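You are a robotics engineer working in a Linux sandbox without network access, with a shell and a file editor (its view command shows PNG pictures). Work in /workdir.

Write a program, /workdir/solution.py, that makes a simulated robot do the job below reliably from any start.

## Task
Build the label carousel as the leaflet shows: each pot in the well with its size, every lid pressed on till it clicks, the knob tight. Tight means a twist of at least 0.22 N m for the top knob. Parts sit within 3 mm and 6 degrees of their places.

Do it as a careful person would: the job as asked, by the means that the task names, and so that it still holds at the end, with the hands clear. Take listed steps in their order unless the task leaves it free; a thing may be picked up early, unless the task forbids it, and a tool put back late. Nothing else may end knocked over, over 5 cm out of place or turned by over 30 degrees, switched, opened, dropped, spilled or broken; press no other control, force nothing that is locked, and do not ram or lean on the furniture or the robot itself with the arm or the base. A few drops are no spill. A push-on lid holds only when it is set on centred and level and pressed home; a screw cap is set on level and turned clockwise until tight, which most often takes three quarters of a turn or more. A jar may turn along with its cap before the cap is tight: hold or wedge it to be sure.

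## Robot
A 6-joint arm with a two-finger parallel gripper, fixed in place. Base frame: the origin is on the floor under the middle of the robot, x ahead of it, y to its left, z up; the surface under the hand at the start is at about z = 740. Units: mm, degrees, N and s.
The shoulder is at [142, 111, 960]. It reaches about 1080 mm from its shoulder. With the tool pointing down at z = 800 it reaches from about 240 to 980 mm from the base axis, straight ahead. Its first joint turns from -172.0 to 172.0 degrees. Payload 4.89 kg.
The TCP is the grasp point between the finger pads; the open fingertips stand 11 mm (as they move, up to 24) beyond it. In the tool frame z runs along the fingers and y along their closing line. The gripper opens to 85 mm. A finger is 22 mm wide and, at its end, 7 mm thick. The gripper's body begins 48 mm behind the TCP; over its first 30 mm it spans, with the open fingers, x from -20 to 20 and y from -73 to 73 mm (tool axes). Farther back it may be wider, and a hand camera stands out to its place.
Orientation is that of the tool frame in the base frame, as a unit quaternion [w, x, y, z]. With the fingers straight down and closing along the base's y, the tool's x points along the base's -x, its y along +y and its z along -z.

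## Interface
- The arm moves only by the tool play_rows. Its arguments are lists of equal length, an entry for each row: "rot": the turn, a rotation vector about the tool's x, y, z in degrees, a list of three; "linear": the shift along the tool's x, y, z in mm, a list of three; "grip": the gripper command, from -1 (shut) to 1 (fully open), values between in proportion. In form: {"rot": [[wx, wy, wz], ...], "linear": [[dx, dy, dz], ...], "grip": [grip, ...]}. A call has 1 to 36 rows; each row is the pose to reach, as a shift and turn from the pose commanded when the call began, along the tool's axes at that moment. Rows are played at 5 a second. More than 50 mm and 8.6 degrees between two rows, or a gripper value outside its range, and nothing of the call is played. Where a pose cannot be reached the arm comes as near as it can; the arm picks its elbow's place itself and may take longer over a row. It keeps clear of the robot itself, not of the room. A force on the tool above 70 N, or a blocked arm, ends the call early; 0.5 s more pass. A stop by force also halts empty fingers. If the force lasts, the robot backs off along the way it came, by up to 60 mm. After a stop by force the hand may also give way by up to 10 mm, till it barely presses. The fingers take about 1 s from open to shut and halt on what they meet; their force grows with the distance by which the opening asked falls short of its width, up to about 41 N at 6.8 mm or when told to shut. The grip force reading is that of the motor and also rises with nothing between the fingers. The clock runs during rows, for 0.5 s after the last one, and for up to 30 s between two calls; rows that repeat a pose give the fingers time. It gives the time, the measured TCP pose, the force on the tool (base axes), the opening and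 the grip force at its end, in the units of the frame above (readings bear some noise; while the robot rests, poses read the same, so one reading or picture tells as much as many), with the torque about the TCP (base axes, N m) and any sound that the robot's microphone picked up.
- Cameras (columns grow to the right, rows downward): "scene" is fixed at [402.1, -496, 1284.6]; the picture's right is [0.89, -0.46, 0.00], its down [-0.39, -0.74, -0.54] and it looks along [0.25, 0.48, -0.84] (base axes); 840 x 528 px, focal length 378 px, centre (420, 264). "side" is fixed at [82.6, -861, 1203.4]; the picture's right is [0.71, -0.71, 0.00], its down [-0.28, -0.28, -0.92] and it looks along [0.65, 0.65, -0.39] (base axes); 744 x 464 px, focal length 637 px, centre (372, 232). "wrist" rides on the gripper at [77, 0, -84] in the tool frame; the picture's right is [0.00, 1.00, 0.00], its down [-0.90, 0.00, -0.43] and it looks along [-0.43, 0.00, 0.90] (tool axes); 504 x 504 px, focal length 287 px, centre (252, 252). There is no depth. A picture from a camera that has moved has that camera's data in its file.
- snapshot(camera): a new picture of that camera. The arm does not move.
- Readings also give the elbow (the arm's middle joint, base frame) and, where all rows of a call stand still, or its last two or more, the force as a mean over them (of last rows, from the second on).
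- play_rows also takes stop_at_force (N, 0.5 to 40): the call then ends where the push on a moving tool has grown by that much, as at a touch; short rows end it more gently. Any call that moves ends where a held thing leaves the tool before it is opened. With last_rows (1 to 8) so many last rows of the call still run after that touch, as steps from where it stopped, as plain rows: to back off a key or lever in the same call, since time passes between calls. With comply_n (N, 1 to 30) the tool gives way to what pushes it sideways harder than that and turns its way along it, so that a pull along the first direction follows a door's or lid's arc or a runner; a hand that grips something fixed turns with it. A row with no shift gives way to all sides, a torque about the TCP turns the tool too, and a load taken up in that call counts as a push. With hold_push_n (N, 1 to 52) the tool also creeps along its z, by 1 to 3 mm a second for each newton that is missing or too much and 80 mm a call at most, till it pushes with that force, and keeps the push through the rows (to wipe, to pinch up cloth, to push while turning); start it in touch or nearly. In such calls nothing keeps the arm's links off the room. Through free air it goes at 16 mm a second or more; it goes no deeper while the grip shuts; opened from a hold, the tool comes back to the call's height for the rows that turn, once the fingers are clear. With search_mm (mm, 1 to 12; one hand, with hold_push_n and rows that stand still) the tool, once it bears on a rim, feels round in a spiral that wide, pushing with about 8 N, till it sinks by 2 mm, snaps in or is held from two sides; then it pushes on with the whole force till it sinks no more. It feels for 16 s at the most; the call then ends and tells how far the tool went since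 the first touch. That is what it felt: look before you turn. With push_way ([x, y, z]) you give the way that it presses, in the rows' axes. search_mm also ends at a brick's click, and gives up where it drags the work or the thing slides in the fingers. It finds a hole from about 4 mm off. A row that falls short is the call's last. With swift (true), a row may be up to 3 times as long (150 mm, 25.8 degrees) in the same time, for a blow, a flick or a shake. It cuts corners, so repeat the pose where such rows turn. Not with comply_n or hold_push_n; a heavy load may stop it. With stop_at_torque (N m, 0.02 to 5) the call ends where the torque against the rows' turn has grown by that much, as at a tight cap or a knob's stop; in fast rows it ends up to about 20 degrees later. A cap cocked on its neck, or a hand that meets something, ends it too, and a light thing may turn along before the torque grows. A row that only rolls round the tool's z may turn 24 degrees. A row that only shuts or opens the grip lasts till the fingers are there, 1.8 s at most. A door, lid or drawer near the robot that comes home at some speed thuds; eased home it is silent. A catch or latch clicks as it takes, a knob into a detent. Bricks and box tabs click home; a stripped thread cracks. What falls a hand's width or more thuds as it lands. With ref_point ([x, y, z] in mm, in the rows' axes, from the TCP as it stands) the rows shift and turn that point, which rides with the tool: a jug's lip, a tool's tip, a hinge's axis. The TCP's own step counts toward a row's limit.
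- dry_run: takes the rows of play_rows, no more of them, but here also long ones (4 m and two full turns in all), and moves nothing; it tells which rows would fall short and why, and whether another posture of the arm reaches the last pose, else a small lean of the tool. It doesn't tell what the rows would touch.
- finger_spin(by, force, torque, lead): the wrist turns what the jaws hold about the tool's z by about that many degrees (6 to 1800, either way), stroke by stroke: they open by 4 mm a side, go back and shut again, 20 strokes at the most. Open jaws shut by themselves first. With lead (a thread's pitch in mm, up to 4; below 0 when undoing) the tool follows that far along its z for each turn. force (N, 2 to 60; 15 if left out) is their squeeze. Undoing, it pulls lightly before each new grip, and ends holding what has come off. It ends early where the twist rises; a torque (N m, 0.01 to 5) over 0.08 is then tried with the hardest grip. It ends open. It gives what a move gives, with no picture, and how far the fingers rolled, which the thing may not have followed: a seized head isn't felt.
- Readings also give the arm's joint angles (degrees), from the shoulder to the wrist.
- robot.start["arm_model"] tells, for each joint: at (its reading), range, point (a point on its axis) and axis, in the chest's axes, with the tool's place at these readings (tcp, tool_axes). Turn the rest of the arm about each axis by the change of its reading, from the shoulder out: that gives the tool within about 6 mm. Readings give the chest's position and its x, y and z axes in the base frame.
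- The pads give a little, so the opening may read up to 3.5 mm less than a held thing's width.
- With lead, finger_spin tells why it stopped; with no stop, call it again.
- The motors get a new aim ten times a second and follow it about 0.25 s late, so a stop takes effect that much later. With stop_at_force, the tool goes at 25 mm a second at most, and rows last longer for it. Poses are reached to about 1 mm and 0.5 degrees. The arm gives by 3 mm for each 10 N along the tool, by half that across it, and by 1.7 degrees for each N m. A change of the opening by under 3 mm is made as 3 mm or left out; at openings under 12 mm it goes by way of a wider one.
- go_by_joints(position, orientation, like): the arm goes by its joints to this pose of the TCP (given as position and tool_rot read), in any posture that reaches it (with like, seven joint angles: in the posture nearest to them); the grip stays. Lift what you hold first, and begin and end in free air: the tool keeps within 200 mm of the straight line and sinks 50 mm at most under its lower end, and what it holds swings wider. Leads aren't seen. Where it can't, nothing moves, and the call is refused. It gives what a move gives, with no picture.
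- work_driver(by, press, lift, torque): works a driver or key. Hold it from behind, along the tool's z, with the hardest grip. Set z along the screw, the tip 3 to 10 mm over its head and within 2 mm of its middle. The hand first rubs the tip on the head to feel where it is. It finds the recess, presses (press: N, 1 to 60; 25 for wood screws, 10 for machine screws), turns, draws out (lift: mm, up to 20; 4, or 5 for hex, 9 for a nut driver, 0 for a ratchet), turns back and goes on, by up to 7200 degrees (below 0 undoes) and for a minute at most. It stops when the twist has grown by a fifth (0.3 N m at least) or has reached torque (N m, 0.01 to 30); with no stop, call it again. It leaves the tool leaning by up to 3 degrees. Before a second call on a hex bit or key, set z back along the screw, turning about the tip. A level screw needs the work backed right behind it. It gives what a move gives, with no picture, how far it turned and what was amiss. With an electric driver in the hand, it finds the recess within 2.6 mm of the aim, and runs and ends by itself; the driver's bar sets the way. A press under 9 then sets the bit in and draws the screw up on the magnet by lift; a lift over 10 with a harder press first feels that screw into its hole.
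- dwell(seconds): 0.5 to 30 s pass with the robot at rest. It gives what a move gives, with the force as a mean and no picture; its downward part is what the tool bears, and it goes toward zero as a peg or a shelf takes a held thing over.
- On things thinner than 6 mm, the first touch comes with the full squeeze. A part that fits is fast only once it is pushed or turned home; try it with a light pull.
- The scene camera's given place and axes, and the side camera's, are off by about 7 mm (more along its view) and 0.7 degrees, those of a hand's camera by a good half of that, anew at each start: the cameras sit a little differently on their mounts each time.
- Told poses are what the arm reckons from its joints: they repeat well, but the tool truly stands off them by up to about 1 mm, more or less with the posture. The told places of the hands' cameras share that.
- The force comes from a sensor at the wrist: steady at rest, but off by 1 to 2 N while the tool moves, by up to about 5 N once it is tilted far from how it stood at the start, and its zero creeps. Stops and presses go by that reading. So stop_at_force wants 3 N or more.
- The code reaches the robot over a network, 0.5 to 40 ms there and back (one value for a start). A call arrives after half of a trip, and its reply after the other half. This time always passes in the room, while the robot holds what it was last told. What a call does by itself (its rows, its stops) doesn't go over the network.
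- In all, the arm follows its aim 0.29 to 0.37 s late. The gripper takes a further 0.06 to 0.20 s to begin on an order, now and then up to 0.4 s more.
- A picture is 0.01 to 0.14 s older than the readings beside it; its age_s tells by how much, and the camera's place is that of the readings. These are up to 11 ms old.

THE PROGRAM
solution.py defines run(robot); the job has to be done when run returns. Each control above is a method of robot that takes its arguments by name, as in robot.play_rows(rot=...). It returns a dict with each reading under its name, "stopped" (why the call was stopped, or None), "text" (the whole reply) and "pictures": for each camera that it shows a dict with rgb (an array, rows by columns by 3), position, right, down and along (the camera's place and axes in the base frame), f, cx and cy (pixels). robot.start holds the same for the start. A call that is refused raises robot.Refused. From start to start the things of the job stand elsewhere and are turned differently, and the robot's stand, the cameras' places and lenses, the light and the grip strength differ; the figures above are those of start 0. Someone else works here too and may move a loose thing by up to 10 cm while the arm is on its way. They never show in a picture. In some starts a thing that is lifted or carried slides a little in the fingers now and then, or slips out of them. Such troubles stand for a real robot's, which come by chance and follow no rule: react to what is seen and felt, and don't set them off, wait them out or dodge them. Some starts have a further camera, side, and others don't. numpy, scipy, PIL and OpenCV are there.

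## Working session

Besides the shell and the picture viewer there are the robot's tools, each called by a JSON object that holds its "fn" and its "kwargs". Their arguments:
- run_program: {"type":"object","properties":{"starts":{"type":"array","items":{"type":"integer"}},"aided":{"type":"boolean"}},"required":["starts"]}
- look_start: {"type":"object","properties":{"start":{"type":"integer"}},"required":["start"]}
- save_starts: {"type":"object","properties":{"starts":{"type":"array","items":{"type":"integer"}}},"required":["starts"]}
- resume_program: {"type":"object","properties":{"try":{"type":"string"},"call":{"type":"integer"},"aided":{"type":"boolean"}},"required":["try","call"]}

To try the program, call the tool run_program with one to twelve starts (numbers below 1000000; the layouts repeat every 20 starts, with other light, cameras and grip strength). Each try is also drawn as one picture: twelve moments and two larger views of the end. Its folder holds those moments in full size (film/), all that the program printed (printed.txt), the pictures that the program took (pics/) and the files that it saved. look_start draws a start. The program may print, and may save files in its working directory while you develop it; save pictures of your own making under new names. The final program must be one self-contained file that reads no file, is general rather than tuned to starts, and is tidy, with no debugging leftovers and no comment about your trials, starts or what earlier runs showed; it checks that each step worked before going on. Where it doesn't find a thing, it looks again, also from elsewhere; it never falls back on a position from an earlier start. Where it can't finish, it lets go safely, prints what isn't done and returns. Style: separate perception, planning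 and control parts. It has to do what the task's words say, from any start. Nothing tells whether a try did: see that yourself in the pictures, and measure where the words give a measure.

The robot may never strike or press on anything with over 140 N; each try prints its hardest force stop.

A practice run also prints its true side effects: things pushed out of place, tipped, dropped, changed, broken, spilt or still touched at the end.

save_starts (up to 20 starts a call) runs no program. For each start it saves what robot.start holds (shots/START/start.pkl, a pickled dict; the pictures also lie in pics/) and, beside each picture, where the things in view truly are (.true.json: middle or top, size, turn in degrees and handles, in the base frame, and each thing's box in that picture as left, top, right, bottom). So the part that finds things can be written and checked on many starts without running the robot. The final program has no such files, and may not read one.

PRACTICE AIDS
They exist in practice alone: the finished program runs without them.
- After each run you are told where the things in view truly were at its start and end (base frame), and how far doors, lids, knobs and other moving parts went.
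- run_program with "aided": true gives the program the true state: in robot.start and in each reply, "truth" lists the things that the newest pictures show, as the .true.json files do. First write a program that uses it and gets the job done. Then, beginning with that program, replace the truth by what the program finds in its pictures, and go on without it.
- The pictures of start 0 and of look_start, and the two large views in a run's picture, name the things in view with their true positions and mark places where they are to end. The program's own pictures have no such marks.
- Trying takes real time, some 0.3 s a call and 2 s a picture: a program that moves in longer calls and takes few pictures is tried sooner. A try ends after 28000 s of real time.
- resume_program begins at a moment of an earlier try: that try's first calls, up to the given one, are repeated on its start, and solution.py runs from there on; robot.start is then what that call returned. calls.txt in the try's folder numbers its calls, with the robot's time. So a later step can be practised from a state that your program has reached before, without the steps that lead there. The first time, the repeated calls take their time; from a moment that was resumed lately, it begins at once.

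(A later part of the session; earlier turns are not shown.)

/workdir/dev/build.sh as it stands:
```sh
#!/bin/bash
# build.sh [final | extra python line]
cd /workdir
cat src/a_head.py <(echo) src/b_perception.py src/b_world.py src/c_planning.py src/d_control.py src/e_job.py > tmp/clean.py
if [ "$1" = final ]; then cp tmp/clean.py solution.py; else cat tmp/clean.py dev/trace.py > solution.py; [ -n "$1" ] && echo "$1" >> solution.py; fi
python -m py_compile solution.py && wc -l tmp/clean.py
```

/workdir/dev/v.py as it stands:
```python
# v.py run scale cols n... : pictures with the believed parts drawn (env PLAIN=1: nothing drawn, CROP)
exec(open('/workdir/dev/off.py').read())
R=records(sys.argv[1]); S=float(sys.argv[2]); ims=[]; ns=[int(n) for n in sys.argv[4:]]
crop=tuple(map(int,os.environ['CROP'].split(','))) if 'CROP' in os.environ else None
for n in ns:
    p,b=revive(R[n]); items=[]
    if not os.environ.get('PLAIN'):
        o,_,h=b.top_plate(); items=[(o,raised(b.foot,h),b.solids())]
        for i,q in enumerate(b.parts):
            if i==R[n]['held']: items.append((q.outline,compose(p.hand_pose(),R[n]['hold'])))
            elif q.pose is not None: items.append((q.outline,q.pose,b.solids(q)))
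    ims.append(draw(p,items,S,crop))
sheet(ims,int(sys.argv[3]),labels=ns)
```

```bash
cd /workdir; for s in 31 33 34 35; do echo "### $s"; tac runs/024_start$s/log.txt | awk '{print} /DROPPED/{exit}' | tac | grep -E "PRINT|FALLEN|NOT FOUND|plan_grasp|close_on|TIP|measure> pics\[[0-9]*\] |search " | cut -c1-170 | head -12; done
```

```text
### 31
[ 87  124.8] PRINT DROPPED yellow pot [578.3, -128.2, 838.9]
[ 87  124.8] PRINT yellow pot: the move was stopped (test drop)
[ 91  132.1] search_fallen yellow pot NOT FOUND wide (4.5s)
[ 93  139.5] search_fallen yellow pot NOT FOUND wide (5.0s)
[ 95  148.6] search_fallen yellow pot NOT FOUND wide (4.6s)
[ 97  156.0] search_fallen yellow pot NOT FOUND wide (4.8s)
[ 99  163.5] search_fallen yellow pot NOT FOUND wide (3.8s)
[101  170.3] search_fallen yellow pot NOT FOUND wide (4.4s)
[103  178.2] search_fallen yellow pot NOT FOUND wide (3.0s)
[105  185.2] search_fallen yellow pot NOT FOUND wide (4.1s)
[107  191.6] search_fallen yellow pot NOT FOUND wide (3.9s)
[109  199.7] search_fallen yellow pot NOT FOUND wide (3.5s)
### 33
[ 52   83.6] PRINT DROPPED green pot [537.9, -331.4, 813.0]
[ 52   83.6] PRINT green pot: the move was stopped (test drop)
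[ 56   90.7] search_fallen green pot NOT FOUND wide (3.9s)
[ 58   97.4] search_fallen green pot NOT FOUND wide (3.4s)
[ 60  104.9] search_fallen green pot NOT FOUND wide (3.8s)
[ 62  111.5] search_fallen green pot NOT FOUND wide (3.6s)
[ 64  117.8] search_fallen green pot NOT FOUND wide (3.3s)
[ 66  124.1] search_fallen green pot NOT FOUND wide (3.9s)
[ 68  130.1] search_fallen green pot NOT FOUND wide (3.9s)
[ 70  136.3] search_fallen green pot NOT FOUND wide (3.4s)
[ 72  143.5] search_fallen green pot NOT FOUND wide (3.2s)
[ 74  149.2] search_fallen green pot NOT FOUND wide (3.7s)
### 34
[354  684.5] PRINT DROPPED purple pot [516.4, -84.4, 868.0]
[354  684.5] PRINT purple pot: the move was stopped (test drop)
[358  692.7] search_fallen purple pot NOT FOUND wide (3.5s)
[360  699.1] search purple pot upset 90.0 [564.1  36.5 741.6 112.5   0.    0. ] s0.86 levels 9 (0.4s)
[360  699.1] search_fallen FALLEN purple pot upset 90.0 [564.1  36.5 741.6 112.5   0.    0. ] (4.1s)
[360  699.1] plan_grasp purple pot at [564.1  36.5 741.6 112.5   0.    0. ] -> None open None room None (0.0s)
[362  707.5] search purple pot upset 90.0 [563.6  38.5 741.  292.4   0.    0. ] s0.86 levels 9 (0.4s)
[362  707.5] search_fallen FALLEN purple pot upset 90.0 [563.6  38.5 741.  292.4   0.    0. ] (3.8s)
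[362  707.5] plan_grasp purple pot at [563.6  38.5 741.  292.4   0.    0. ] -> None open None room None (0.0s)
[364  713.9] plan_grasp purple pot at [563.6  37.6 741.  291.5   0.    0. ] -> None open None room None (0.0s)
[366  715.8] plan_grasp purple pot at [565.1  37.2 741.  292.3   0.    0. ] -> None open None room None (0.0s)
[368  718.1] search purple pot upset 90.0 [562.7  37.  740.9 111.9   0.    0. ] s0.98 levels 9 (0.2s)
### 35
[281  421.4] PRINT DROPPED knob [659.0, -139.9, 907.5]
[281  421.4] PRINT knob: the move was stopped (test drop)
[285  429.4] search knob upset 0.0 [779.1 -81.  744.    0.   -9.2  23.9] s1.00 levels 9 (1.8s)
[285  429.4] search_fallen FALLEN knob upset 0.0 [779.1 -81.  744.    0.   -9.2  23.9] (1.8s)
[285  429.4] plan_grasp knob at [779.1 -81.  744.    0.   -9.2  23.9] -> [789.6 -76.9 767.5  -1.1  -9.2  23.9] open 48.0 room 30.5 (0.1s)
[287  434.7] fit <measure> pics[287] [778.8 -81.  744.5   0.   -9.9  25.7] d[0. 0. 0. 0. 0. 0.] s0.00 (0.0s)
[289  438.6] search knob upset 0.0 [ 626.2 -154.9  822.8    0.     5.7   -6.5] s0.78 levels 9 (1.6s)
[289  438.6] search_fallen FALLEN knob upset 0.0 [ 626.2 -154.9  822.8    0.     5.7   -6.5] (1.6s)
[289  438.6] plan_grasp knob at [ 626.2 -154.9  822.8    0.     5.7   -6.5] -> [ 623.3 -157.5  848.6   -1.1    5.7   -6.5] open 48.0 room 10.6 (0.1s)
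[291  443.7] fit <measure> pics[291] [ 627.5 -154.   822.     0.    10.4  -11.1] d[0.1 0.5 0.  0.  0.  0. ] s0.05 (0.0s)
[293  446.4] search knob upset 0.0 [ 661.5 -105.1  823.     0.    24.8  -17.5] s0.90 levels 9 (2.0s)
[293  446.4] search_fallen FALLEN knob upset 0.0 [ 661.5 -105.1  823.     0.    24.8  -17.5] (2.0s)
```

```bash
cd /workdir; PLAIN=1 python dev/v.py runs/024_start31 0.75 4 89 91 93 95 && cp tmp/a.png tmp/b1.png; PLAIN=1 python dev/v.py runs/024_start33 0.75 4 54 56 58 60 && cp tmp/a.png tmp/b2.png; PLAIN=1 python dev/v.py runs/024_start34 0.75 4 358 360 362 368 && cp tmp/a.png tmp/b3.png; PLAIN=1 python dev/v.py runs/024_start35 0.75 4 283 285 287 293 && cp tmp/a.png tmp/b4.png; python -c "
import cv2,numpy as np
cv2.imwrite('tmp/a.png',np.vstack([cv2.imread(f'tmp/b{i}.png') for i in (1,2,3,4)]))"
```

```text
(no output)
```

View /workdir/tmp/a.png

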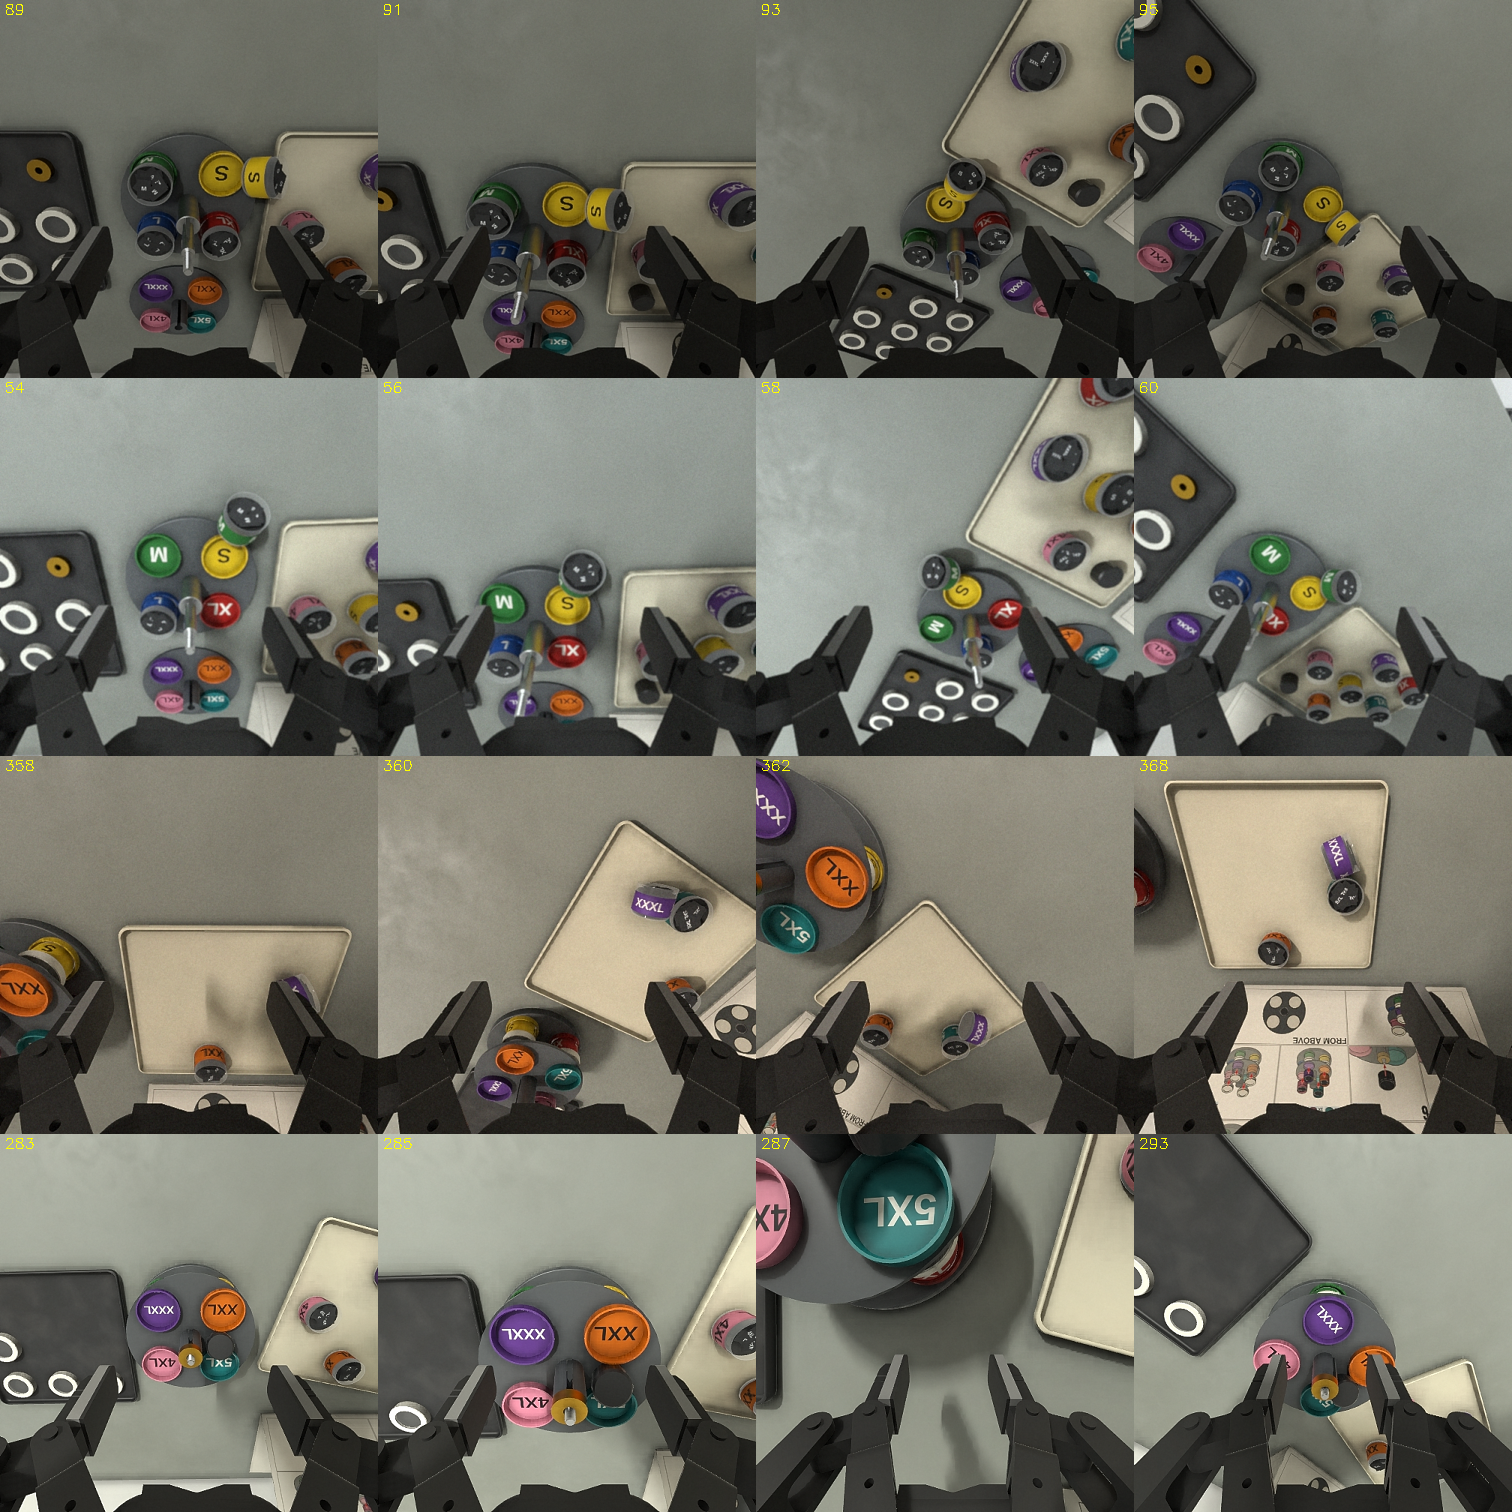

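```bash
cd /workdir; grep -l -i "left the tool\|slipped" runs/01[4-7]*/log.txt runs/021*/log.txt 2>/dev/null; for d in runs/014* runs/015* runs/017*; do echo -n "$(basename $d):$(grep -c 'SLID' $d/log.txt) "; done; echo; mkdir -p tmp/src_v024; cp src/*.py tmp/src_v024/; dev/build.sh
```

```text
runs/015_start29/log.txt
014_start21:1 014_start23:3 014_start24:4 015_start25:0 015_start26:2 015_start27:1 015_start28:1 015_start29:2 015_start30:0 015_start31:1 015_start32:1 017_start33:1 017_start34:2 017_start35:2 017_start36:1 017_start37:1 017_start38:4 017_start39:1 017_start40:2 017_start41:3 017_start42:1 017_start43:1 017_start44:0 
1554 tmp/clean.py
```

{"fn": "run_program", "kwargs": {"starts": [1045,2046,3047,4048,5049,6050,7051,8052,9053,10054,11055,12056]}}

```text
start 1045: the program ran to its end; ended at 737 s after 402 calls; force stops 0; side effects: none; picture: runs/025_start1045/film.png
truly, at the start (base frame, mm): carousel foot middle [375.0, 503.0, 804.0], turned -2.0 degrees; upper tier middle [382.0, 715.0, 762.0], turned 2.0 degrees; label pot middle [132.0, 534.0, 762.0], turned -22.0 degrees; label pot middle [209.0, 449.0, 762.0], turned 11.0 degrees; label pot middle [55.0, 619.0, 762.0], turned -4.0 degrees; label pot middle [45.0, 459.0, 762.0], turned -22.0 degrees; label pot middle [137.0, 614.0, 762.0], turned -8.0 degrees; label pot middle [127.0, 454.0, 762.0], turned 11.0 degrees; label pot middle [214.0, 529.0, 762.0], turned -19.0 degrees; label pot middle [50.0, 539.0, 762.0], turned 19.0 degrees; collar middle [550.0, 449.0, 748.0], turned 3.0 degrees; pot lid middle [632.0, 453.0, 749.0], turned -87.0 degrees; pot lid middle [714.0, 457.0, 749.0], turned -87.0 degrees; pot lid middle [546.0, 529.0, 749.0], turned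 -87.0 degrees; pot lid middle [628.0, 533.0, 749.0], turned -87.0 degrees; pot lid middle [710.0, 537.0, 749.0], turned -87.0 degrees
truly, at the end (base frame, mm): carousel foot middle [375.0, 503.0, 804.0], turned -2.0 degrees; upper tier middle [375.0, 504.0, 828.0], turned -2.0 degrees; label pot middle [334.0, 466.0, 772.0], turned -21.0 degrees; label pot middle [414.0, 464.0, 772.0], turned 11.0 degrees; label pot middle [417.0, 542.0, 772.0], turned -3.0 degrees; label pot middle [337.0, 545.0, 772.0], turned -22.0 degrees; label pot middle [334.0, 465.0, 828.0], turned -8.0 degrees; label pot middle [413.0, 464.0, 828.0], turned 8.0 degrees; label pot middle [417.0, 543.0, 828.0], turned -19.0 degrees; label pot middle [337.0, 546.0, 828.0], turned 19.0 degrees; collar middle [375.0, 503.0, 854.0], turned 3.0 degrees; pot lid middle [414.0, 464.0, 788.0], turned -87.0 degrees; pot lid middle [417.0, 543.0, 844.0], turned -102.0 degrees; pot lid middle [417.0, 542.0, 788.0], turned -57.0 degrees; pot lid middle [334.0, 466.0, 788.0], turned -87.0 degrees; pot lid middle [337.0, 546.0, 844.0], turned -88.0 degrees
The carousel is built.
clock 736.6 calls 402 cpu 24

start 2046: the program ran to its end; ended at 786 s after 433 calls; force stops 0; side effects: none; picture: runs/025_start2046/film.png
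truly, at the start (base frame, mm): carousel foot middle [588.0, -389.0, 804.0], turned -86.0 degrees; upper tier middle [807.0, -370.0, 762.0], turned -88.0 degrees; label pot middle [655.0, -135.0, 762.0], turned -109.0 degrees; label pot middle [575.0, -217.0, 762.0], turned -75.0 degrees; label pot middle [735.0, -53.0, 762.0], turned -90.0 degrees; label pot middle [575.0, -53.0, 762.0], turned -108.0 degrees; label pot middle [735.0, -135.0, 762.0], turned -94.0 degrees; label pot middle [575.0, -135.0, 762.0], turned -75.0 degrees; label pot middle [655.0, -217.0, 762.0], turned -106.0 degrees; label pot middle [655.0, -53.0, 762.0], turned -67.0 degrees; collar middle [575.0, -543.0, 748.0], turned -90.0 degrees; pot lid middle [575.0, -625.0, 749.0], turned 180.0 degrees; pot lid middle [575.0, -707.0, 749.0], turned 180.0 degrees; pot lid middle [655.0, -543.0, 749.0], turned 180.0 degrees; pot lid middle [655.0, -625.0, 749.0], turned 180.0 degrees; pot lid middle [655.0, -707.0, 749.0], turned 180.0 degrees
truly, at the end (base frame, mm): carousel foot middle [588.0, -389.0, 804.0], turned -86.0 degrees; upper tier middle [588.0, -389.0, 828.0], turned -86.0 degrees; label pot middle [547.0, -353.0, 772.0], turned -109.0 degrees; label pot middle [552.0, -432.0, 772.0], turned -75.0 degrees; label pot middle [630.0, -427.0, 772.0], turned -90.0 degrees; label pot middle [626.0, -348.0, 772.0], turned -109.0 degrees; label pot middle [546.0, -353.0, 828.0], turned -95.0 degrees; label pot middle [551.0, -431.0, 828.0], turned -75.0 degrees; label pot middle [630.0, -426.0, 828.0], turned -108.0 degrees; label pot middle [625.0, -346.0, 828.0], turned -67.0 degrees; collar middle [589.0, -389.0, 854.0], turned -90.0 degrees; pot lid middle [552.0, -432.0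, 788.0], turned 170.0 degrees; pot lid middle [630.0, -426.0, 844.0], turned -176.0 degrees; pot lid middle [630.0, -427.0, 788.0], turned 158.0 degrees; pot lid middle [626.0, -348.0, 788.0], turned 180.0 degrees; pot lid middle [625.0, -346.0, 844.0], turned -175.0 degrees
The carousel is built.
clock 785.9 calls 433 cpu 21

start 3047: the program ran to its end; ended at 756 s after 398 calls; force stops 0; side effects: none; picture: runs/025_start3047/film.png
truly, at the start (base frame, mm): carousel foot middle [335.0, 506.0, 804.0], turned 4.0 degrees; upper tier middle [334.0, 726.0, 762.0], turned -6.0 degrees; label pot middle [85.0, 555.0, 762.0], turned -19.0 degrees; label pot middle [167.0, 475.0, 762.0], turned 15.0 degrees; label pot middle [3.0, 635.0, 762.0], turned 0.0 degrees; label pot middle [3.0, 475.0, 762.0], turned -18.0 degrees; label pot middle [85.0, 635.0, 762.0], turned -4.0 degrees; label pot middle [85.0, 475.0, 762.0], turned 15.0 degrees; label pot middle [167.0, 555.0, 762.0], turned -16.0 degrees; label pot middle [3.0, 555.0, 762.0], turned 23.0 degrees; collar middle [493.0, 475.0, 748.0], turned 0.0 degrees; pot lid middle [575.0, 475.0, 749.0], turned -90.0 degrees; pot lid middle [657.0, 475.0, 749.0], turned -90.0 degrees; pot lid middle [493.0, 555.0, 749.0], turned -90.0 degrees; pot lid middle [575.0, 555.0, 749.0], turned -90.0 degrees; pot lid middle [657.0, 555.0, 749.0], turned -90.0 degrees
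truly, at the end (base frame, mm): carousel foot middle [335.0, 506.0, 804.0], turned 4.0 degrees; upper tier middle [334.0, 506.0, 828.0], turned 4.0 degrees; label pot middle [299.0, 464.0, 772.0], turned -19.0 degrees; label pot middle [378.0, 470.0, 772.0], turned 15.0 degrees; label pot middle [371.0, 549.0, 772.0], turned 0.0 degrees; label pot middle [293.0, 543.0, 772.0], turned -18.0 degrees; label pot middle [299.0, 464.0, 828.0], turned -6.0 degrees; label pot middle [376.0, 470.0, 828.0], turned 14.0 degrees; label pot middle [372.0, 548.0, 828.0], turned -16.0 degrees; label pot middle [292.0, 542.0, 828.0], turned 23.0 degrees; collar middle [335.0, 506.0, 854.0], turned 0.0 degrees; pot lid middle [371.0, 549.0, 788.0], turned -90.0 degrees; pot lid middle [299.0, 464.0, 788.0], turned -120.0 degrees; pot lid middle [378.0, 470.0, 788.0], turned -113.0 degrees; pot lid middle [293.0, 543.0, 788.0], turned -90.0 degrees; pot lid middle [376.0, 470.0, 844.0], turned -90.0 degrees
The carousel is built.
clock 755.8 calls 398 cpu 21

start 4048: the program ran to its end; ended at 800 s after 437 calls; force stops 0; side effects: none; picture: runs/025_start4048/film.png
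truly, at the start (base frame, mm): carousel foot middle [427.0, 539.0, 804.0], turned 2.0 degrees; upper tier middle [429.0, 751.0, 762.0], turned 4.0 degrees; label pot middle [185.0, 605.0, 762.0], turned -19.0 degrees; label pot middle [267.0, 525.0, 762.0], turned 15.0 degrees; label pot middle [103.0, 685.0, 762.0], turned 0.0 degrees; label pot middle [103.0, 525.0, 762.0], turned -18.0 degrees; label pot middle [185.0, 685.0, 762.0], turned -4.0 degrees; label pot middle [185.0, 525.0, 762.0], turned 15.0 degrees; label pot middle [267.0, 605.0, 762.0], turned -16.0 degrees; label pot middle [103.0, 605.0, 762.0], turned 23.0 degrees; collar middle [587.0, 527.0, 748.0], turned -4.0 degrees; pot lid middle [669.0, 521.0, 749.0], turned -94.0 degrees; pot lid middle [750.0, 516.0, 749.0], turned -94.0 degrees; pot lid middle [592.0, 607.0, 749.0], turned -94.0 degrees; pot lid middle [674.0, 601.0, 749.0], turned -94.0 degrees; pot lid middle [756.0, 596.0, 749.0], turned -94.0 degrees
truly, at the end (base frame, mm): carousel foot middle [428.0, 539.0, 804.0], turned 2.0 degrees; upper tier middle [428.0, 540.0, 828.0], turned 1.0 degrees; label pot middle [390.0, 500.0, 772.0], turned -20.0 degrees; label pot middle [469.0, 502.0, 772.0], turned 13.0 degrees; label pot middle [467.0, 581.0, 772.0], turned 0.0 degrees; label pot middle [388.0, 579.0, 772.0], turned -18.0 degrees; label pot middle [390.0, 500.0, 828.0], turned -4.0 degrees; label pot middle [469.0, 502.0, 828.0], turned 15.0 degrees; label pot middle [467.0, 580.0, 828.0], turned -15.0 degrees; label pot middle [387.0, 580.0, 828.0], turned 23.0 degrees; collar middle [428.0, 540.0, 854.0], turned -5.0 degrees; pot lid middle [467.0, 581.0, 788.0], turned -94.0 degrees; pot lid middle [390.0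, 500.0, 788.0], turned -116.0 degrees; pot lid middle [469.0, 502.0, 788.0], turned -54.0 degrees; pot lid middle [388.0, 579.0, 788.0], turned -94.0 degrees; pot lid middle [469.0, 502.0, 844.0], turned -93.0 degrees
The carousel is built.
clock 800.4 calls 437 cpu 23

start 5049: the program ran to its end; ended at 940 s after 405 calls; force stops 0; side effects: none; picture: runs/025_start5049/film.png
truly, at the start (base frame, mm): carousel foot middle [591.0, -375.0, 804.0], turned -87.0 degrees; upper tier middle [841.0, -379.0, 762.0], turned -84.0 degrees; label pot middle [655.0, -135.0, 762.0], turned -109.0 degrees; label pot middle [575.0, -217.0, 762.0], turned -75.0 degrees; label pot middle [735.0, -53.0, 762.0], turned -90.0 degrees; label pot middle [575.0, -53.0, 762.0], turned -108.0 degrees; label pot middle [735.0, -135.0, 762.0], turned -94.0 degrees; label pot middle [575.0, -135.0, 762.0], turned -75.0 degrees; label pot middle [655.0, -217.0, 762.0], turned -106.0 degrees; label pot middle [655.0, -53.0, 762.0], turned -67.0 degrees; collar middle [575.0, -543.0, 748.0], turned -90.0 degrees; pot lid middle [575.0, -625.0, 749.0], turned 180.0 degrees; pot lid middle [575.0, -707.0, 749.0], turned 180.0 degrees; pot lid middle [655.0, -543.0, 749.0], turned 180.0 degrees; pot lid middle [655.0, -625.0, 749.0], turned 180.0 degrees; pot lid middle [655.0, -707.0, 749.0], turned 180.0 degrees
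truly, at the end (base frame, mm): carousel foot middle [592.0, -375.0, 804.0], turned -87.0 degrees; upper tier middle [657.0, -134.0, 802.0], turned -82.0 degrees; label pot middle [551.0, -337.0, 772.0], turned -109.0 degrees; label pot middle [554.0, -417.0, 772.0], turned -75.0 degrees; label pot middle [634.0, -412.0, 772.0], turned -89.0 degrees; label pot middle [630.0, -334.0, 772.0], turned -108.0 degrees; label pot middle [735.0, -136.0, 762.0], turned -94.0 degrees; label pot middle [575.0, -135.0, 762.0], turned -75.0 degrees; label pot middle [655.0, -218.0, 762.0], turned -106.0 degrees; label pot middle [655.0, -53.0, 762.0], turned -67.0 degrees; collar middle [575.0, -543.0, 748.0], turned -90.0 degrees; pot lid middle [554.0, -417.0, 788.0], turned 180.0 degrees; pot lid middle [575.0, -707.0, 749.0], turned 180.0 degrees; pot lid middle [634.0, -412.0, 788.0], turned 158.0 degrees; pot lid middle [630.0, -334.0, 788.0], turned 180.0 degrees; pot lid middle [655.0, -707.0, 749.0], turned 180.0 degrees
upper tier: the tier could not be found
upper tier: the tier could not be found
upper tier: the tier could not be found
upper tier: the tier could not be found
upper tier: the tier could not be found
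upper tier: the tier could not be found
upper tier: the tier could not be found
Stopped: 7 attempts failed. Not done: upper tier, collar, knob, pink pot, purple pot, teal pot, orange pot, lid of the pink pot, lid of the purple pot, lid of the teal pot, lid of the orange pot.
clock 940.4 calls 405 cpu 424

start 6050: the program ran to its end; ended at 785 s after 413 calls; force stops 0; side effects: none; picture: runs/025_start6050/film.png
truly, at the start (base frame, mm): carousel foot middle [437.0, 496.0, 804.0], turned 1.0 degrees; upper tier middle [430.0, 725.0, 762.0], turned 1.0 degrees; label pot middle [186.0, 553.0, 762.0], turned -17.0 degrees; label pot middle [271.0, 476.0, 762.0], turned 17.0 degrees; label pot middle [102.0, 630.0, 762.0], turned 2.0 degrees; label pot middle [107.0, 470.0, 762.0], turned -16.0 degrees; label pot middle [183.0, 633.0, 762.0], turned -2.0 degrees; label pot middle [189.0, 473.0, 762.0], turned 17.0 degrees; label pot middle [268.0, 556.0, 762.0], turned -14.0 degrees; label pot middle [104.0, 550.0, 762.0], turned 25.0 degrees; collar middle [593.0, 475.0, 748.0], turned 0.0 degrees; pot lid middle [675.0, 475.0, 749.0], turned -90.0 degrees; pot lid middle [757.0, 475.0, 749.0], turned -90.0 degrees; pot lid middle [593.0, 555.0, 749.0], turned -90.0 degrees; pot lid middle [675.0, 555.0, 749.0], turned -90.0 degrees; pot lid middle [757.0, 555.0, 749.0], turned -90.0 degrees
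truly, at the end (base frame, mm): carousel foot middle [437.0, 496.0, 804.0], turned 1.0 degrees; upper tier middle [437.0, 496.0, 828.0], turned 1.0 degrees; label pot middle [398.0, 457.0, 772.0], turned -16.0 degrees; label pot middle [477.0, 458.0, 772.0], turned 14.0 degrees; label pot middle [476.0, 537.0, 772.0], turned 2.0 degrees; label pot middle [397.0, 536.0, 772.0], turned -16.0 degrees; label pot middle [398.0, 457.0, 828.0], turned -2.0 degrees; label pot middle [476.0, 458.0, 828.0], turned 16.0 degrees; label pot middle [476.0, 536.0, 828.0], turned -13.0 degrees; label pot middle [396.0, 537.0, 828.0], turned 24.0 degrees; collar middle [437.0, 496.0, 854.0], turned 0.0 degrees; pot lid middle [477.0, 458.0, 788.0], turned -90.0 degrees; pot lid middle [476.0, 536.0, 844.0], turned -97.0 degrees; pot lid middle [476.0, 537.0, 788.0], turned -60.0 degrees; pot lid middle [397.0, 536.0, 788.0], turned -90.0 degrees; pot lid middle [396.0, 537.0, 844.0], turned -90.0 degrees
The carousel is built.
clock 784.7 calls 413 cpu 21

start 7051: the program ran to its end; ended at 918 s after 454 calls; force stops 0; side effects: none; picture: runs/025_start7051/film.png
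truly, at the start (base frame, mm): carousel foot middle [617.0, -167.0, 804.0], turned -90.0 degrees; upper tier middle [820.0, -182.0, 762.0], turned -93.0 degrees; label pot middle [655.0, 65.0, 762.0], turned -109.0 degrees; label pot middle [575.0, -17.0, 762.0], turned -75.0 degrees; label pot middle [735.0, 147.0, 762.0], turned -90.0 degrees; label pot middle [575.0, 147.0, 762.0], turned -108.0 degrees; label pot middle [735.0, 65.0, 762.0], turned -94.0 degrees; label pot middle [575.0, 65.0, 762.0], turned -75.0 degrees; label pot middle [655.0, -17.0, 762.0], turned -106.0 degrees; label pot middle [655.0, 147.0, 762.0], turned -67.0 degrees; collar middle [575.0, -343.0, 748.0], turned -90.0 degrees; pot lid middle [575.0, -425.0, 749.0], turned 180.0 degrees; pot lid middle [575.0, -507.0, 749.0], turned 180.0 degrees; pot lid middle [655.0, -343.0, 749.0], turned 180.0 degrees; pot lid middle [655.0, -425.0, 749.0], turned 180.0 degrees; pot lid middle [655.0, -507.0, 749.0], turned 180.0 degrees
truly, at the end (base frame, mm): carousel foot middle [616.0, -166.0, 804.0], turned -91.0 degrees; upper tier middle [616.0, -166.0, 828.0], turned -91.0 degrees; label pot middle [578.0, -126.0, 772.0], turned -108.0 degrees; label pot middle [577.0, -206.0, 772.0], turned -61.0 degrees; label pot middle [656.0, -207.0, 772.0], turned -91.0 degrees; label pot middle [656.0, -128.0, 772.0], turned -102.0 degrees; label pot middle [578.0, -126.0, 828.0], turned -95.0 degrees; label pot middle [576.0, -204.0, 828.0], turned -77.0 degrees; label pot middle [655.0, -208.0, 828.0], turned -105.0 degrees; label pot middle [656.0, -127.0, 828.0], turned -67.0 degrees; collar middle [616.0, -166.0, 854.0], turned -90.0 degrees; pot lid middle [656.0, -207.0, 788.0],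 turned -180.0 degrees; pot lid middle [656.0, -128.0, 788.0], turned 150.0 degrees; pot lid middle [577.0, -206.0, 788.0], turned -150.0 degrees; pot lid middle [578.0, -126.0, 788.0], turned 180.0 degrees; pot lid middle [576.0, -204.0, 844.0], turned 180.0 degrees
green pot: the green pot does not go in
The carousel is built.
clock 918.2 calls 454 cpu 31

start 8052: the program ran to its end; ended at 805 s after 408 calls; force stops 0; side effects: none; picture: runs/025_start8052/film.png
truly, at the start (base frame, mm): carousel foot middle [539.0, -387.0, 804.0], turned -87.0 degrees; upper tier middle [756.0, -375.0, 762.0], turned -91.0 degrees; label pot middle [605.0, -135.0, 762.0], turned -109.0 degrees; label pot middle [525.0, -217.0, 762.0], turned -75.0 degrees; label pot middle [685.0, -53.0, 762.0], turned -90.0 degrees; label pot middle [525.0, -53.0, 762.0], turned -108.0 degrees; label pot middle [685.0, -135.0, 762.0], turned -94.0 degrees; label pot middle [525.0, -135.0, 762.0], turned -75.0 degrees; label pot middle [605.0, -217.0, 762.0], turned -106.0 degrees; label pot middle [605.0, -53.0, 762.0], turned -67.0 degrees; collar middle [525.0, -543.0, 748.0], turned -90.0 degrees; pot lid middle [525.0, -625.0, 749.0], turned 180.0 degrees; pot lid middle [525.0, -707.0, 749.0], turned 180.0 degrees; pot lid middle [605.0, -543.0, 749.0], turned 180.0 degrees; pot lid middle [605.0, -625.0, 749.0], turned 180.0 degrees; pot lid middle [605.0, -707.0, 749.0], turned 180.0 degrees
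truly, at the end (base frame, mm): carousel foot middle [539.0, -387.0, 804.0], turned -87.0 degrees; upper tier middle [539.0, -387.0, 828.0], turned -87.0 degrees; label pot middle [497.0, -351.0, 772.0], turned -108.0 degrees; label pot middle [501.0, -430.0, 772.0], turned -76.0 degrees; label pot middle [580.0, -426.0, 772.0], turned -90.0 degrees; label pot middle [576.0, -347.0, 772.0], turned -109.0 degrees; label pot middle [498.0, -351.0, 828.0], turned -98.0 degrees; label pot middle [501.0, -428.0, 828.0], turned -75.0 degrees; label pot middle [581.0, -426.0, 828.0], turned -106.0 degrees; label pot middle [577.0, -345.0, 828.0], turned -67.0 degrees; collar middle [539.0, -388.0, 854.0], turned -90.0 degrees; pot lid middle [501.0, -430.0, 788.0], turned 180.0 degrees; pot lid middle [581.0, -426.0, 844.0], turned 173.0 degrees; pot lid middle [580.0, -426.0, 788.0], turned 165.0 degrees; pot lid middle [497.0, -351.0, 788.0], turned 180.0 degrees; pot lid middle [577.0, -345.0, 844.0], turned -180.0 degrees
The carousel is built.
clock 804.7 calls 408 cpu 21

start 9053: the program ran to its end; ended at 812 s after 435 calls; force stops 0; side effects: none; picture: runs/025_start9053/film.png
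truly, at the start (base frame, mm): carousel foot middle [604.0, -375.0, 804.0], turned -93.0 degrees; upper tier middle [811.0, -383.0, 762.0], turned -90.0 degrees; label pot middle [655.0, -135.0, 762.0], turned -109.0 degrees; label pot middle [575.0, -217.0, 762.0], turned -75.0 degrees; label pot middle [735.0, -53.0, 762.0], turned -90.0 degrees; label pot middle [575.0, -53.0, 762.0], turned -108.0 degrees; label pot middle [735.0, -135.0, 762.0], turned -94.0 degrees; label pot middle [575.0, -135.0, 762.0], turned -75.0 degrees; label pot middle [655.0, -217.0, 762.0], turned -106.0 degrees; label pot middle [655.0, -53.0, 762.0], turned -67.0 degrees; collar middle [575.0, -543.0, 748.0], turned -90.0 degrees; pot lid middle [575.0, -625.0, 749.0], turned 180.0 degrees; pot lid middle [575.0, -707.0, 749.0], turned 180.0 degrees; pot lid middle [655.0, -543.0, 749.0], turned 180.0 degrees; pot lid middle [655.0, -625.0, 749.0], turned 180.0 degrees; pot lid middle [655.0, -707.0, 749.0], turned 180.0 degrees
truly, at the end (base frame, mm): carousel foot middle [604.0, -375.0, 804.0], turned -93.0 degrees; upper tier middle [604.0, -375.0, 828.0], turned -93.0 degrees; label pot middle [567.0, -334.0, 772.0], turned -109.0 degrees; label pot middle [562.0, -414.0, 772.0], turned -76.0 degrees; label pot middle [641.0, -417.0, 772.0], turned -83.0 degrees; label pot middle [645.0, -339.0, 772.0], turned -108.0 degrees; label pot middle [567.0, -334.0, 828.0], turned -94.0 degrees; label pot middle [563.0, -412.0, 828.0], turned -75.0 degrees; label pot middle [642.0, -418.0, 828.0], turned -105.0 degrees; label pot middle [647.0, -338.0, 828.0], turned -67.0 degrees; collar middle [603.0, -375.0, 854.0], turned -84.0 degrees; pot lid middle [562.0, -414.0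, 788.0], turned -180.0 degrees; pot lid middle [642.0, -418.0, 844.0], turned 173.0 degrees; pot lid middle [641.0, -417.0, 788.0], turned -150.0 degrees; pot lid middle [645.0, -339.0, 788.0], turned -180.0 degrees; pot lid middle [647.0, -338.0, 844.0], turned 179.0 degrees
The carousel is built.
clock 811.7 calls 435 cpu 23

start 10054: the program ran to its end; ended at 751 s after 408 calls; force stops 0; side effects: none; picture: runs/025_start10054/film.png
truly, at the start (base frame, mm): carousel foot middle [558.0, -279.0, 804.0], turned -89.0 degrees; upper tier middle [789.0, -285.0, 762.0], turned -84.0 degrees; label pot middle [605.0, -35.0, 762.0], turned -109.0 degrees; label pot middle [525.0, -117.0, 762.0], turned -75.0 degrees; label pot middle [685.0, 47.0, 762.0], turned -90.0 degrees; label pot middle [525.0, 47.0, 762.0], turned -108.0 degrees; label pot middle [685.0, -35.0, 762.0], turned -94.0 degrees; label pot middle [525.0, -35.0, 762.0], turned -75.0 degrees; label pot middle [605.0, -117.0, 762.0], turned -106.0 degrees; label pot middle [605.0, 47.0, 762.0], turned -67.0 degrees; collar middle [525.0, -443.0, 748.0], turned -90.0 degrees; pot lid middle [525.0, -525.0, 749.0], turned 180.0 degrees; pot lid middle [525.0, -607.0, 749.0], turned 180.0 degrees; pot lid middle [605.0, -443.0, 749.0], turned 180.0 degrees; pot lid middle [605.0, -525.0, 749.0], turned 180.0 degrees; pot lid middle [605.0, -607.0, 749.0], turned 180.0 degrees
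truly, at the end (base frame, mm): carousel foot middle [558.0, -280.0, 804.0], turned -89.0 degrees; upper tier middle [558.0, -280.0, 828.0], turned -89.0 degrees; label pot middle [519.0, -241.0, 772.0], turned -108.0 degrees; label pot middle [520.0, -321.0, 772.0], turned -76.0 degrees; label pot middle [598.0, -319.0, 772.0], turned -90.0 degrees; label pot middle [598.0, -240.0, 772.0], turned -109.0 degrees; label pot middle [518.0, -240.0, 828.0], turned -94.0 degrees; label pot middle [520.0, -319.0, 828.0], turned -76.0 degrees; label pot middle [599.0, -319.0, 828.0], turned -105.0 degrees; label pot middle [598.0, -238.0, 828.0], turned -73.0 degrees; collar middle [558.0, -280.0, 854.0], turned -90.0 degrees; pot lid middle [598.0, -319.0, 788.0], turned 180.0 degrees; pot lid middle [519.0, -241.0, 788.0], turned 150.0 degrees; pot lid middle [520.0, -321.0, 788.0], turned -135.0 degrees; pot lid middle [598.0, -240.0, 788.0], turned 180.0 degrees; pot lid middle [520.0, -319.0, 844.0], turned 180.0 degrees
upper tier: the move was stopped (stopped in row 6: the held thing left the tool; the commanded pose is now the measured one)
The carousel is built.
clock 751.3 calls 408 cpu 21

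start 11055: the program ran to its end; ended at 784 s after 400 calls; force stops 0; side effects: none; picture: runs/025_start11055/film.png
truly, at the start (base frame, mm): carousel foot middle [660.0, -141.0, 804.0], turned -91.0 degrees; upper tier middle [855.0, -130.0, 762.0], turned -90.0 degrees; label pot middle [671.0, 130.0, 762.0], turned -123.0 degrees; label pot middle [573.0, 71.0, 762.0], turned -90.0 degrees; label pot middle [769.0, 190.0, 762.0], turned -104.0 degrees; label pot middle [614.0, 230.0, 762.0], turned -123.0 degrees; label pot middle [748.0, 110.0, 762.0], turned -109.0 degrees; label pot middle [593.0, 150.0, 762.0], turned -90.0 degrees; label pot middle [650.0, 51.0, 762.0], turned -120.0 degrees; label pot middle [691.0, 210.0, 762.0], turned -82.0 degrees; collar middle [625.0, -293.0, 748.0], turned -90.0 degrees; pot lid middle [625.0, -375.0, 749.0], turned 180.0 degrees; pot lid middle [625.0, -457.0, 749.0], turned 180.0 degrees; pot lid middle [705.0, -293.0, 749.0], turned 180.0 degrees; pot lid middle [705.0, -375.0, 749.0], turned 180.0 degrees; pot lid middle [705.0, -457.0, 749.0], turned 180.0 degrees
truly, at the end (base frame, mm): carousel foot middle [660.0, -141.0, 804.0], turned -91.0 degrees; upper tier middle [660.0, -141.0, 828.0], turned -91.0 degrees; label pot middle [622.0, -101.0, 772.0], turned -124.0 degrees; label pot middle [621.0, -180.0, 772.0], turned -90.0 degrees; label pot middle [699.0, -182.0, 772.0], turned -104.0 degrees; label pot middle [701.0, -102.0, 772.0], turned -123.0 degrees; label pot middle [621.0, -101.0, 828.0], turned -109.0 degrees; label pot middle [621.0, -180.0, 828.0], turned -90.0 degrees; label pot middle [699.0, -182.0, 828.0], turned -118.0 degrees; label pot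 middle [701.0, -102.0, 828.0], turned -80.0 degrees; collar middle [661.0, -140.0, 854.0], turned -90.0 degrees; pot lid middle [699.0, -182.0, 788.0], turned 180.0 degrees; pot lid middle [701.0, -102.0, 788.0], turned -142.0 degrees; pot lid middle [621.0, -180.0, 788.0], turned -151.0 degrees; pot lid middle [622.0, -101.0, 788.0], turned 180.0 degrees; pot lid middle [621.0, -180.0, 844.0], turned 179.0 degrees
The carousel is built.
clock 784.0 calls 400 cpu 22

start 12056: the program ran to its end; ended at 795 s after 423 calls; force stops 0; side effects: none; picture: runs/025_start12056/film.png
truly, at the start (base frame, mm): carousel foot middle [605.0, -330.0, 804.0], turned -90.0 degrees; upper tier middle [835.0, -331.0, 762.0], turned -88.0 degrees; label pot middle [645.0, -86.0, 762.0], turned -112.0 degrees; label pot middle [560.0, -162.0, 762.0], turned -79.0 degrees; label pot middle [729.0, -9.0, 762.0], turned -93.0 degrees; label pot middle [570.0, 1.0, 762.0], turned -112.0 degrees; label pot middle [724.0, -90.0, 762.0], turned -98.0 degrees; label pot middle [565.0, -81.0, 762.0], turned -79.0 degrees; label pot middle [640.0, -167.0, 762.0], turned -109.0 degrees; label pot middle [650.0, -4.0, 762.0], turned -71.0 degrees; collar middle [575.0, -493.0, 748.0], turned -90.0 degrees; pot lid middle [575.0, -575.0, 749.0], turned 180.0 degrees; pot lid middle [575.0, -657.0, 749.0], turned 180.0 degrees; pot lid middle [655.0, -493.0, 749.0], turned 180.0 degrees; pot lid middle [655.0, -575.0, 749.0], turned 180.0 degrees; pot lid middle [655.0, -657.0, 749.0], turned 180.0 degrees
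truly, at the end (base frame, mm): carousel foot middle [605.0, -330.0, 804.0], turned -90.0 degrees; upper tier middle [606.0, -330.0, 828.0], turned -90.0 degrees; label pot middle [567.0, -291.0, 772.0], turned -112.0 degrees; label pot middle [566.0, -370.0, 772.0], turned -79.0 degrees; label pot middle [645.0, -370.0, 772.0], turned -94.0 degrees; label pot middle [646.0, -291.0, 772.0], turned -111.0 degrees; label pot middle [567.0, -291.0, 828.0], turned -98.0 degrees; label pot middle [567.0, -370.0, 828.0], turned -79.0 degrees; label pot middle [646.0, -370.0, 828.0], turned -109.0 degrees; label pot middle [646.0, -291.0, 828.0], turned -73.0 degrees; collar middle [606.0, -330.0, 854.0], turned -90.0 degrees; pot lid middle [645.0, -370.0, 788.0], turned 180.0 degrees; pot lid middle [567.0, -291.0, 788.0], turned -142.0 degrees; pot lid middle [566.0, -370.0, 788.0], turned 180.0 degrees; pot lid middle [646.0, -291.0, 788.0], turned 180.0 degrees; pot lid middle [567.0, -370.0, 844.0], turned 180.0 degrees
The carousel is built.
clock 794.6 calls 423 cpu 42
```

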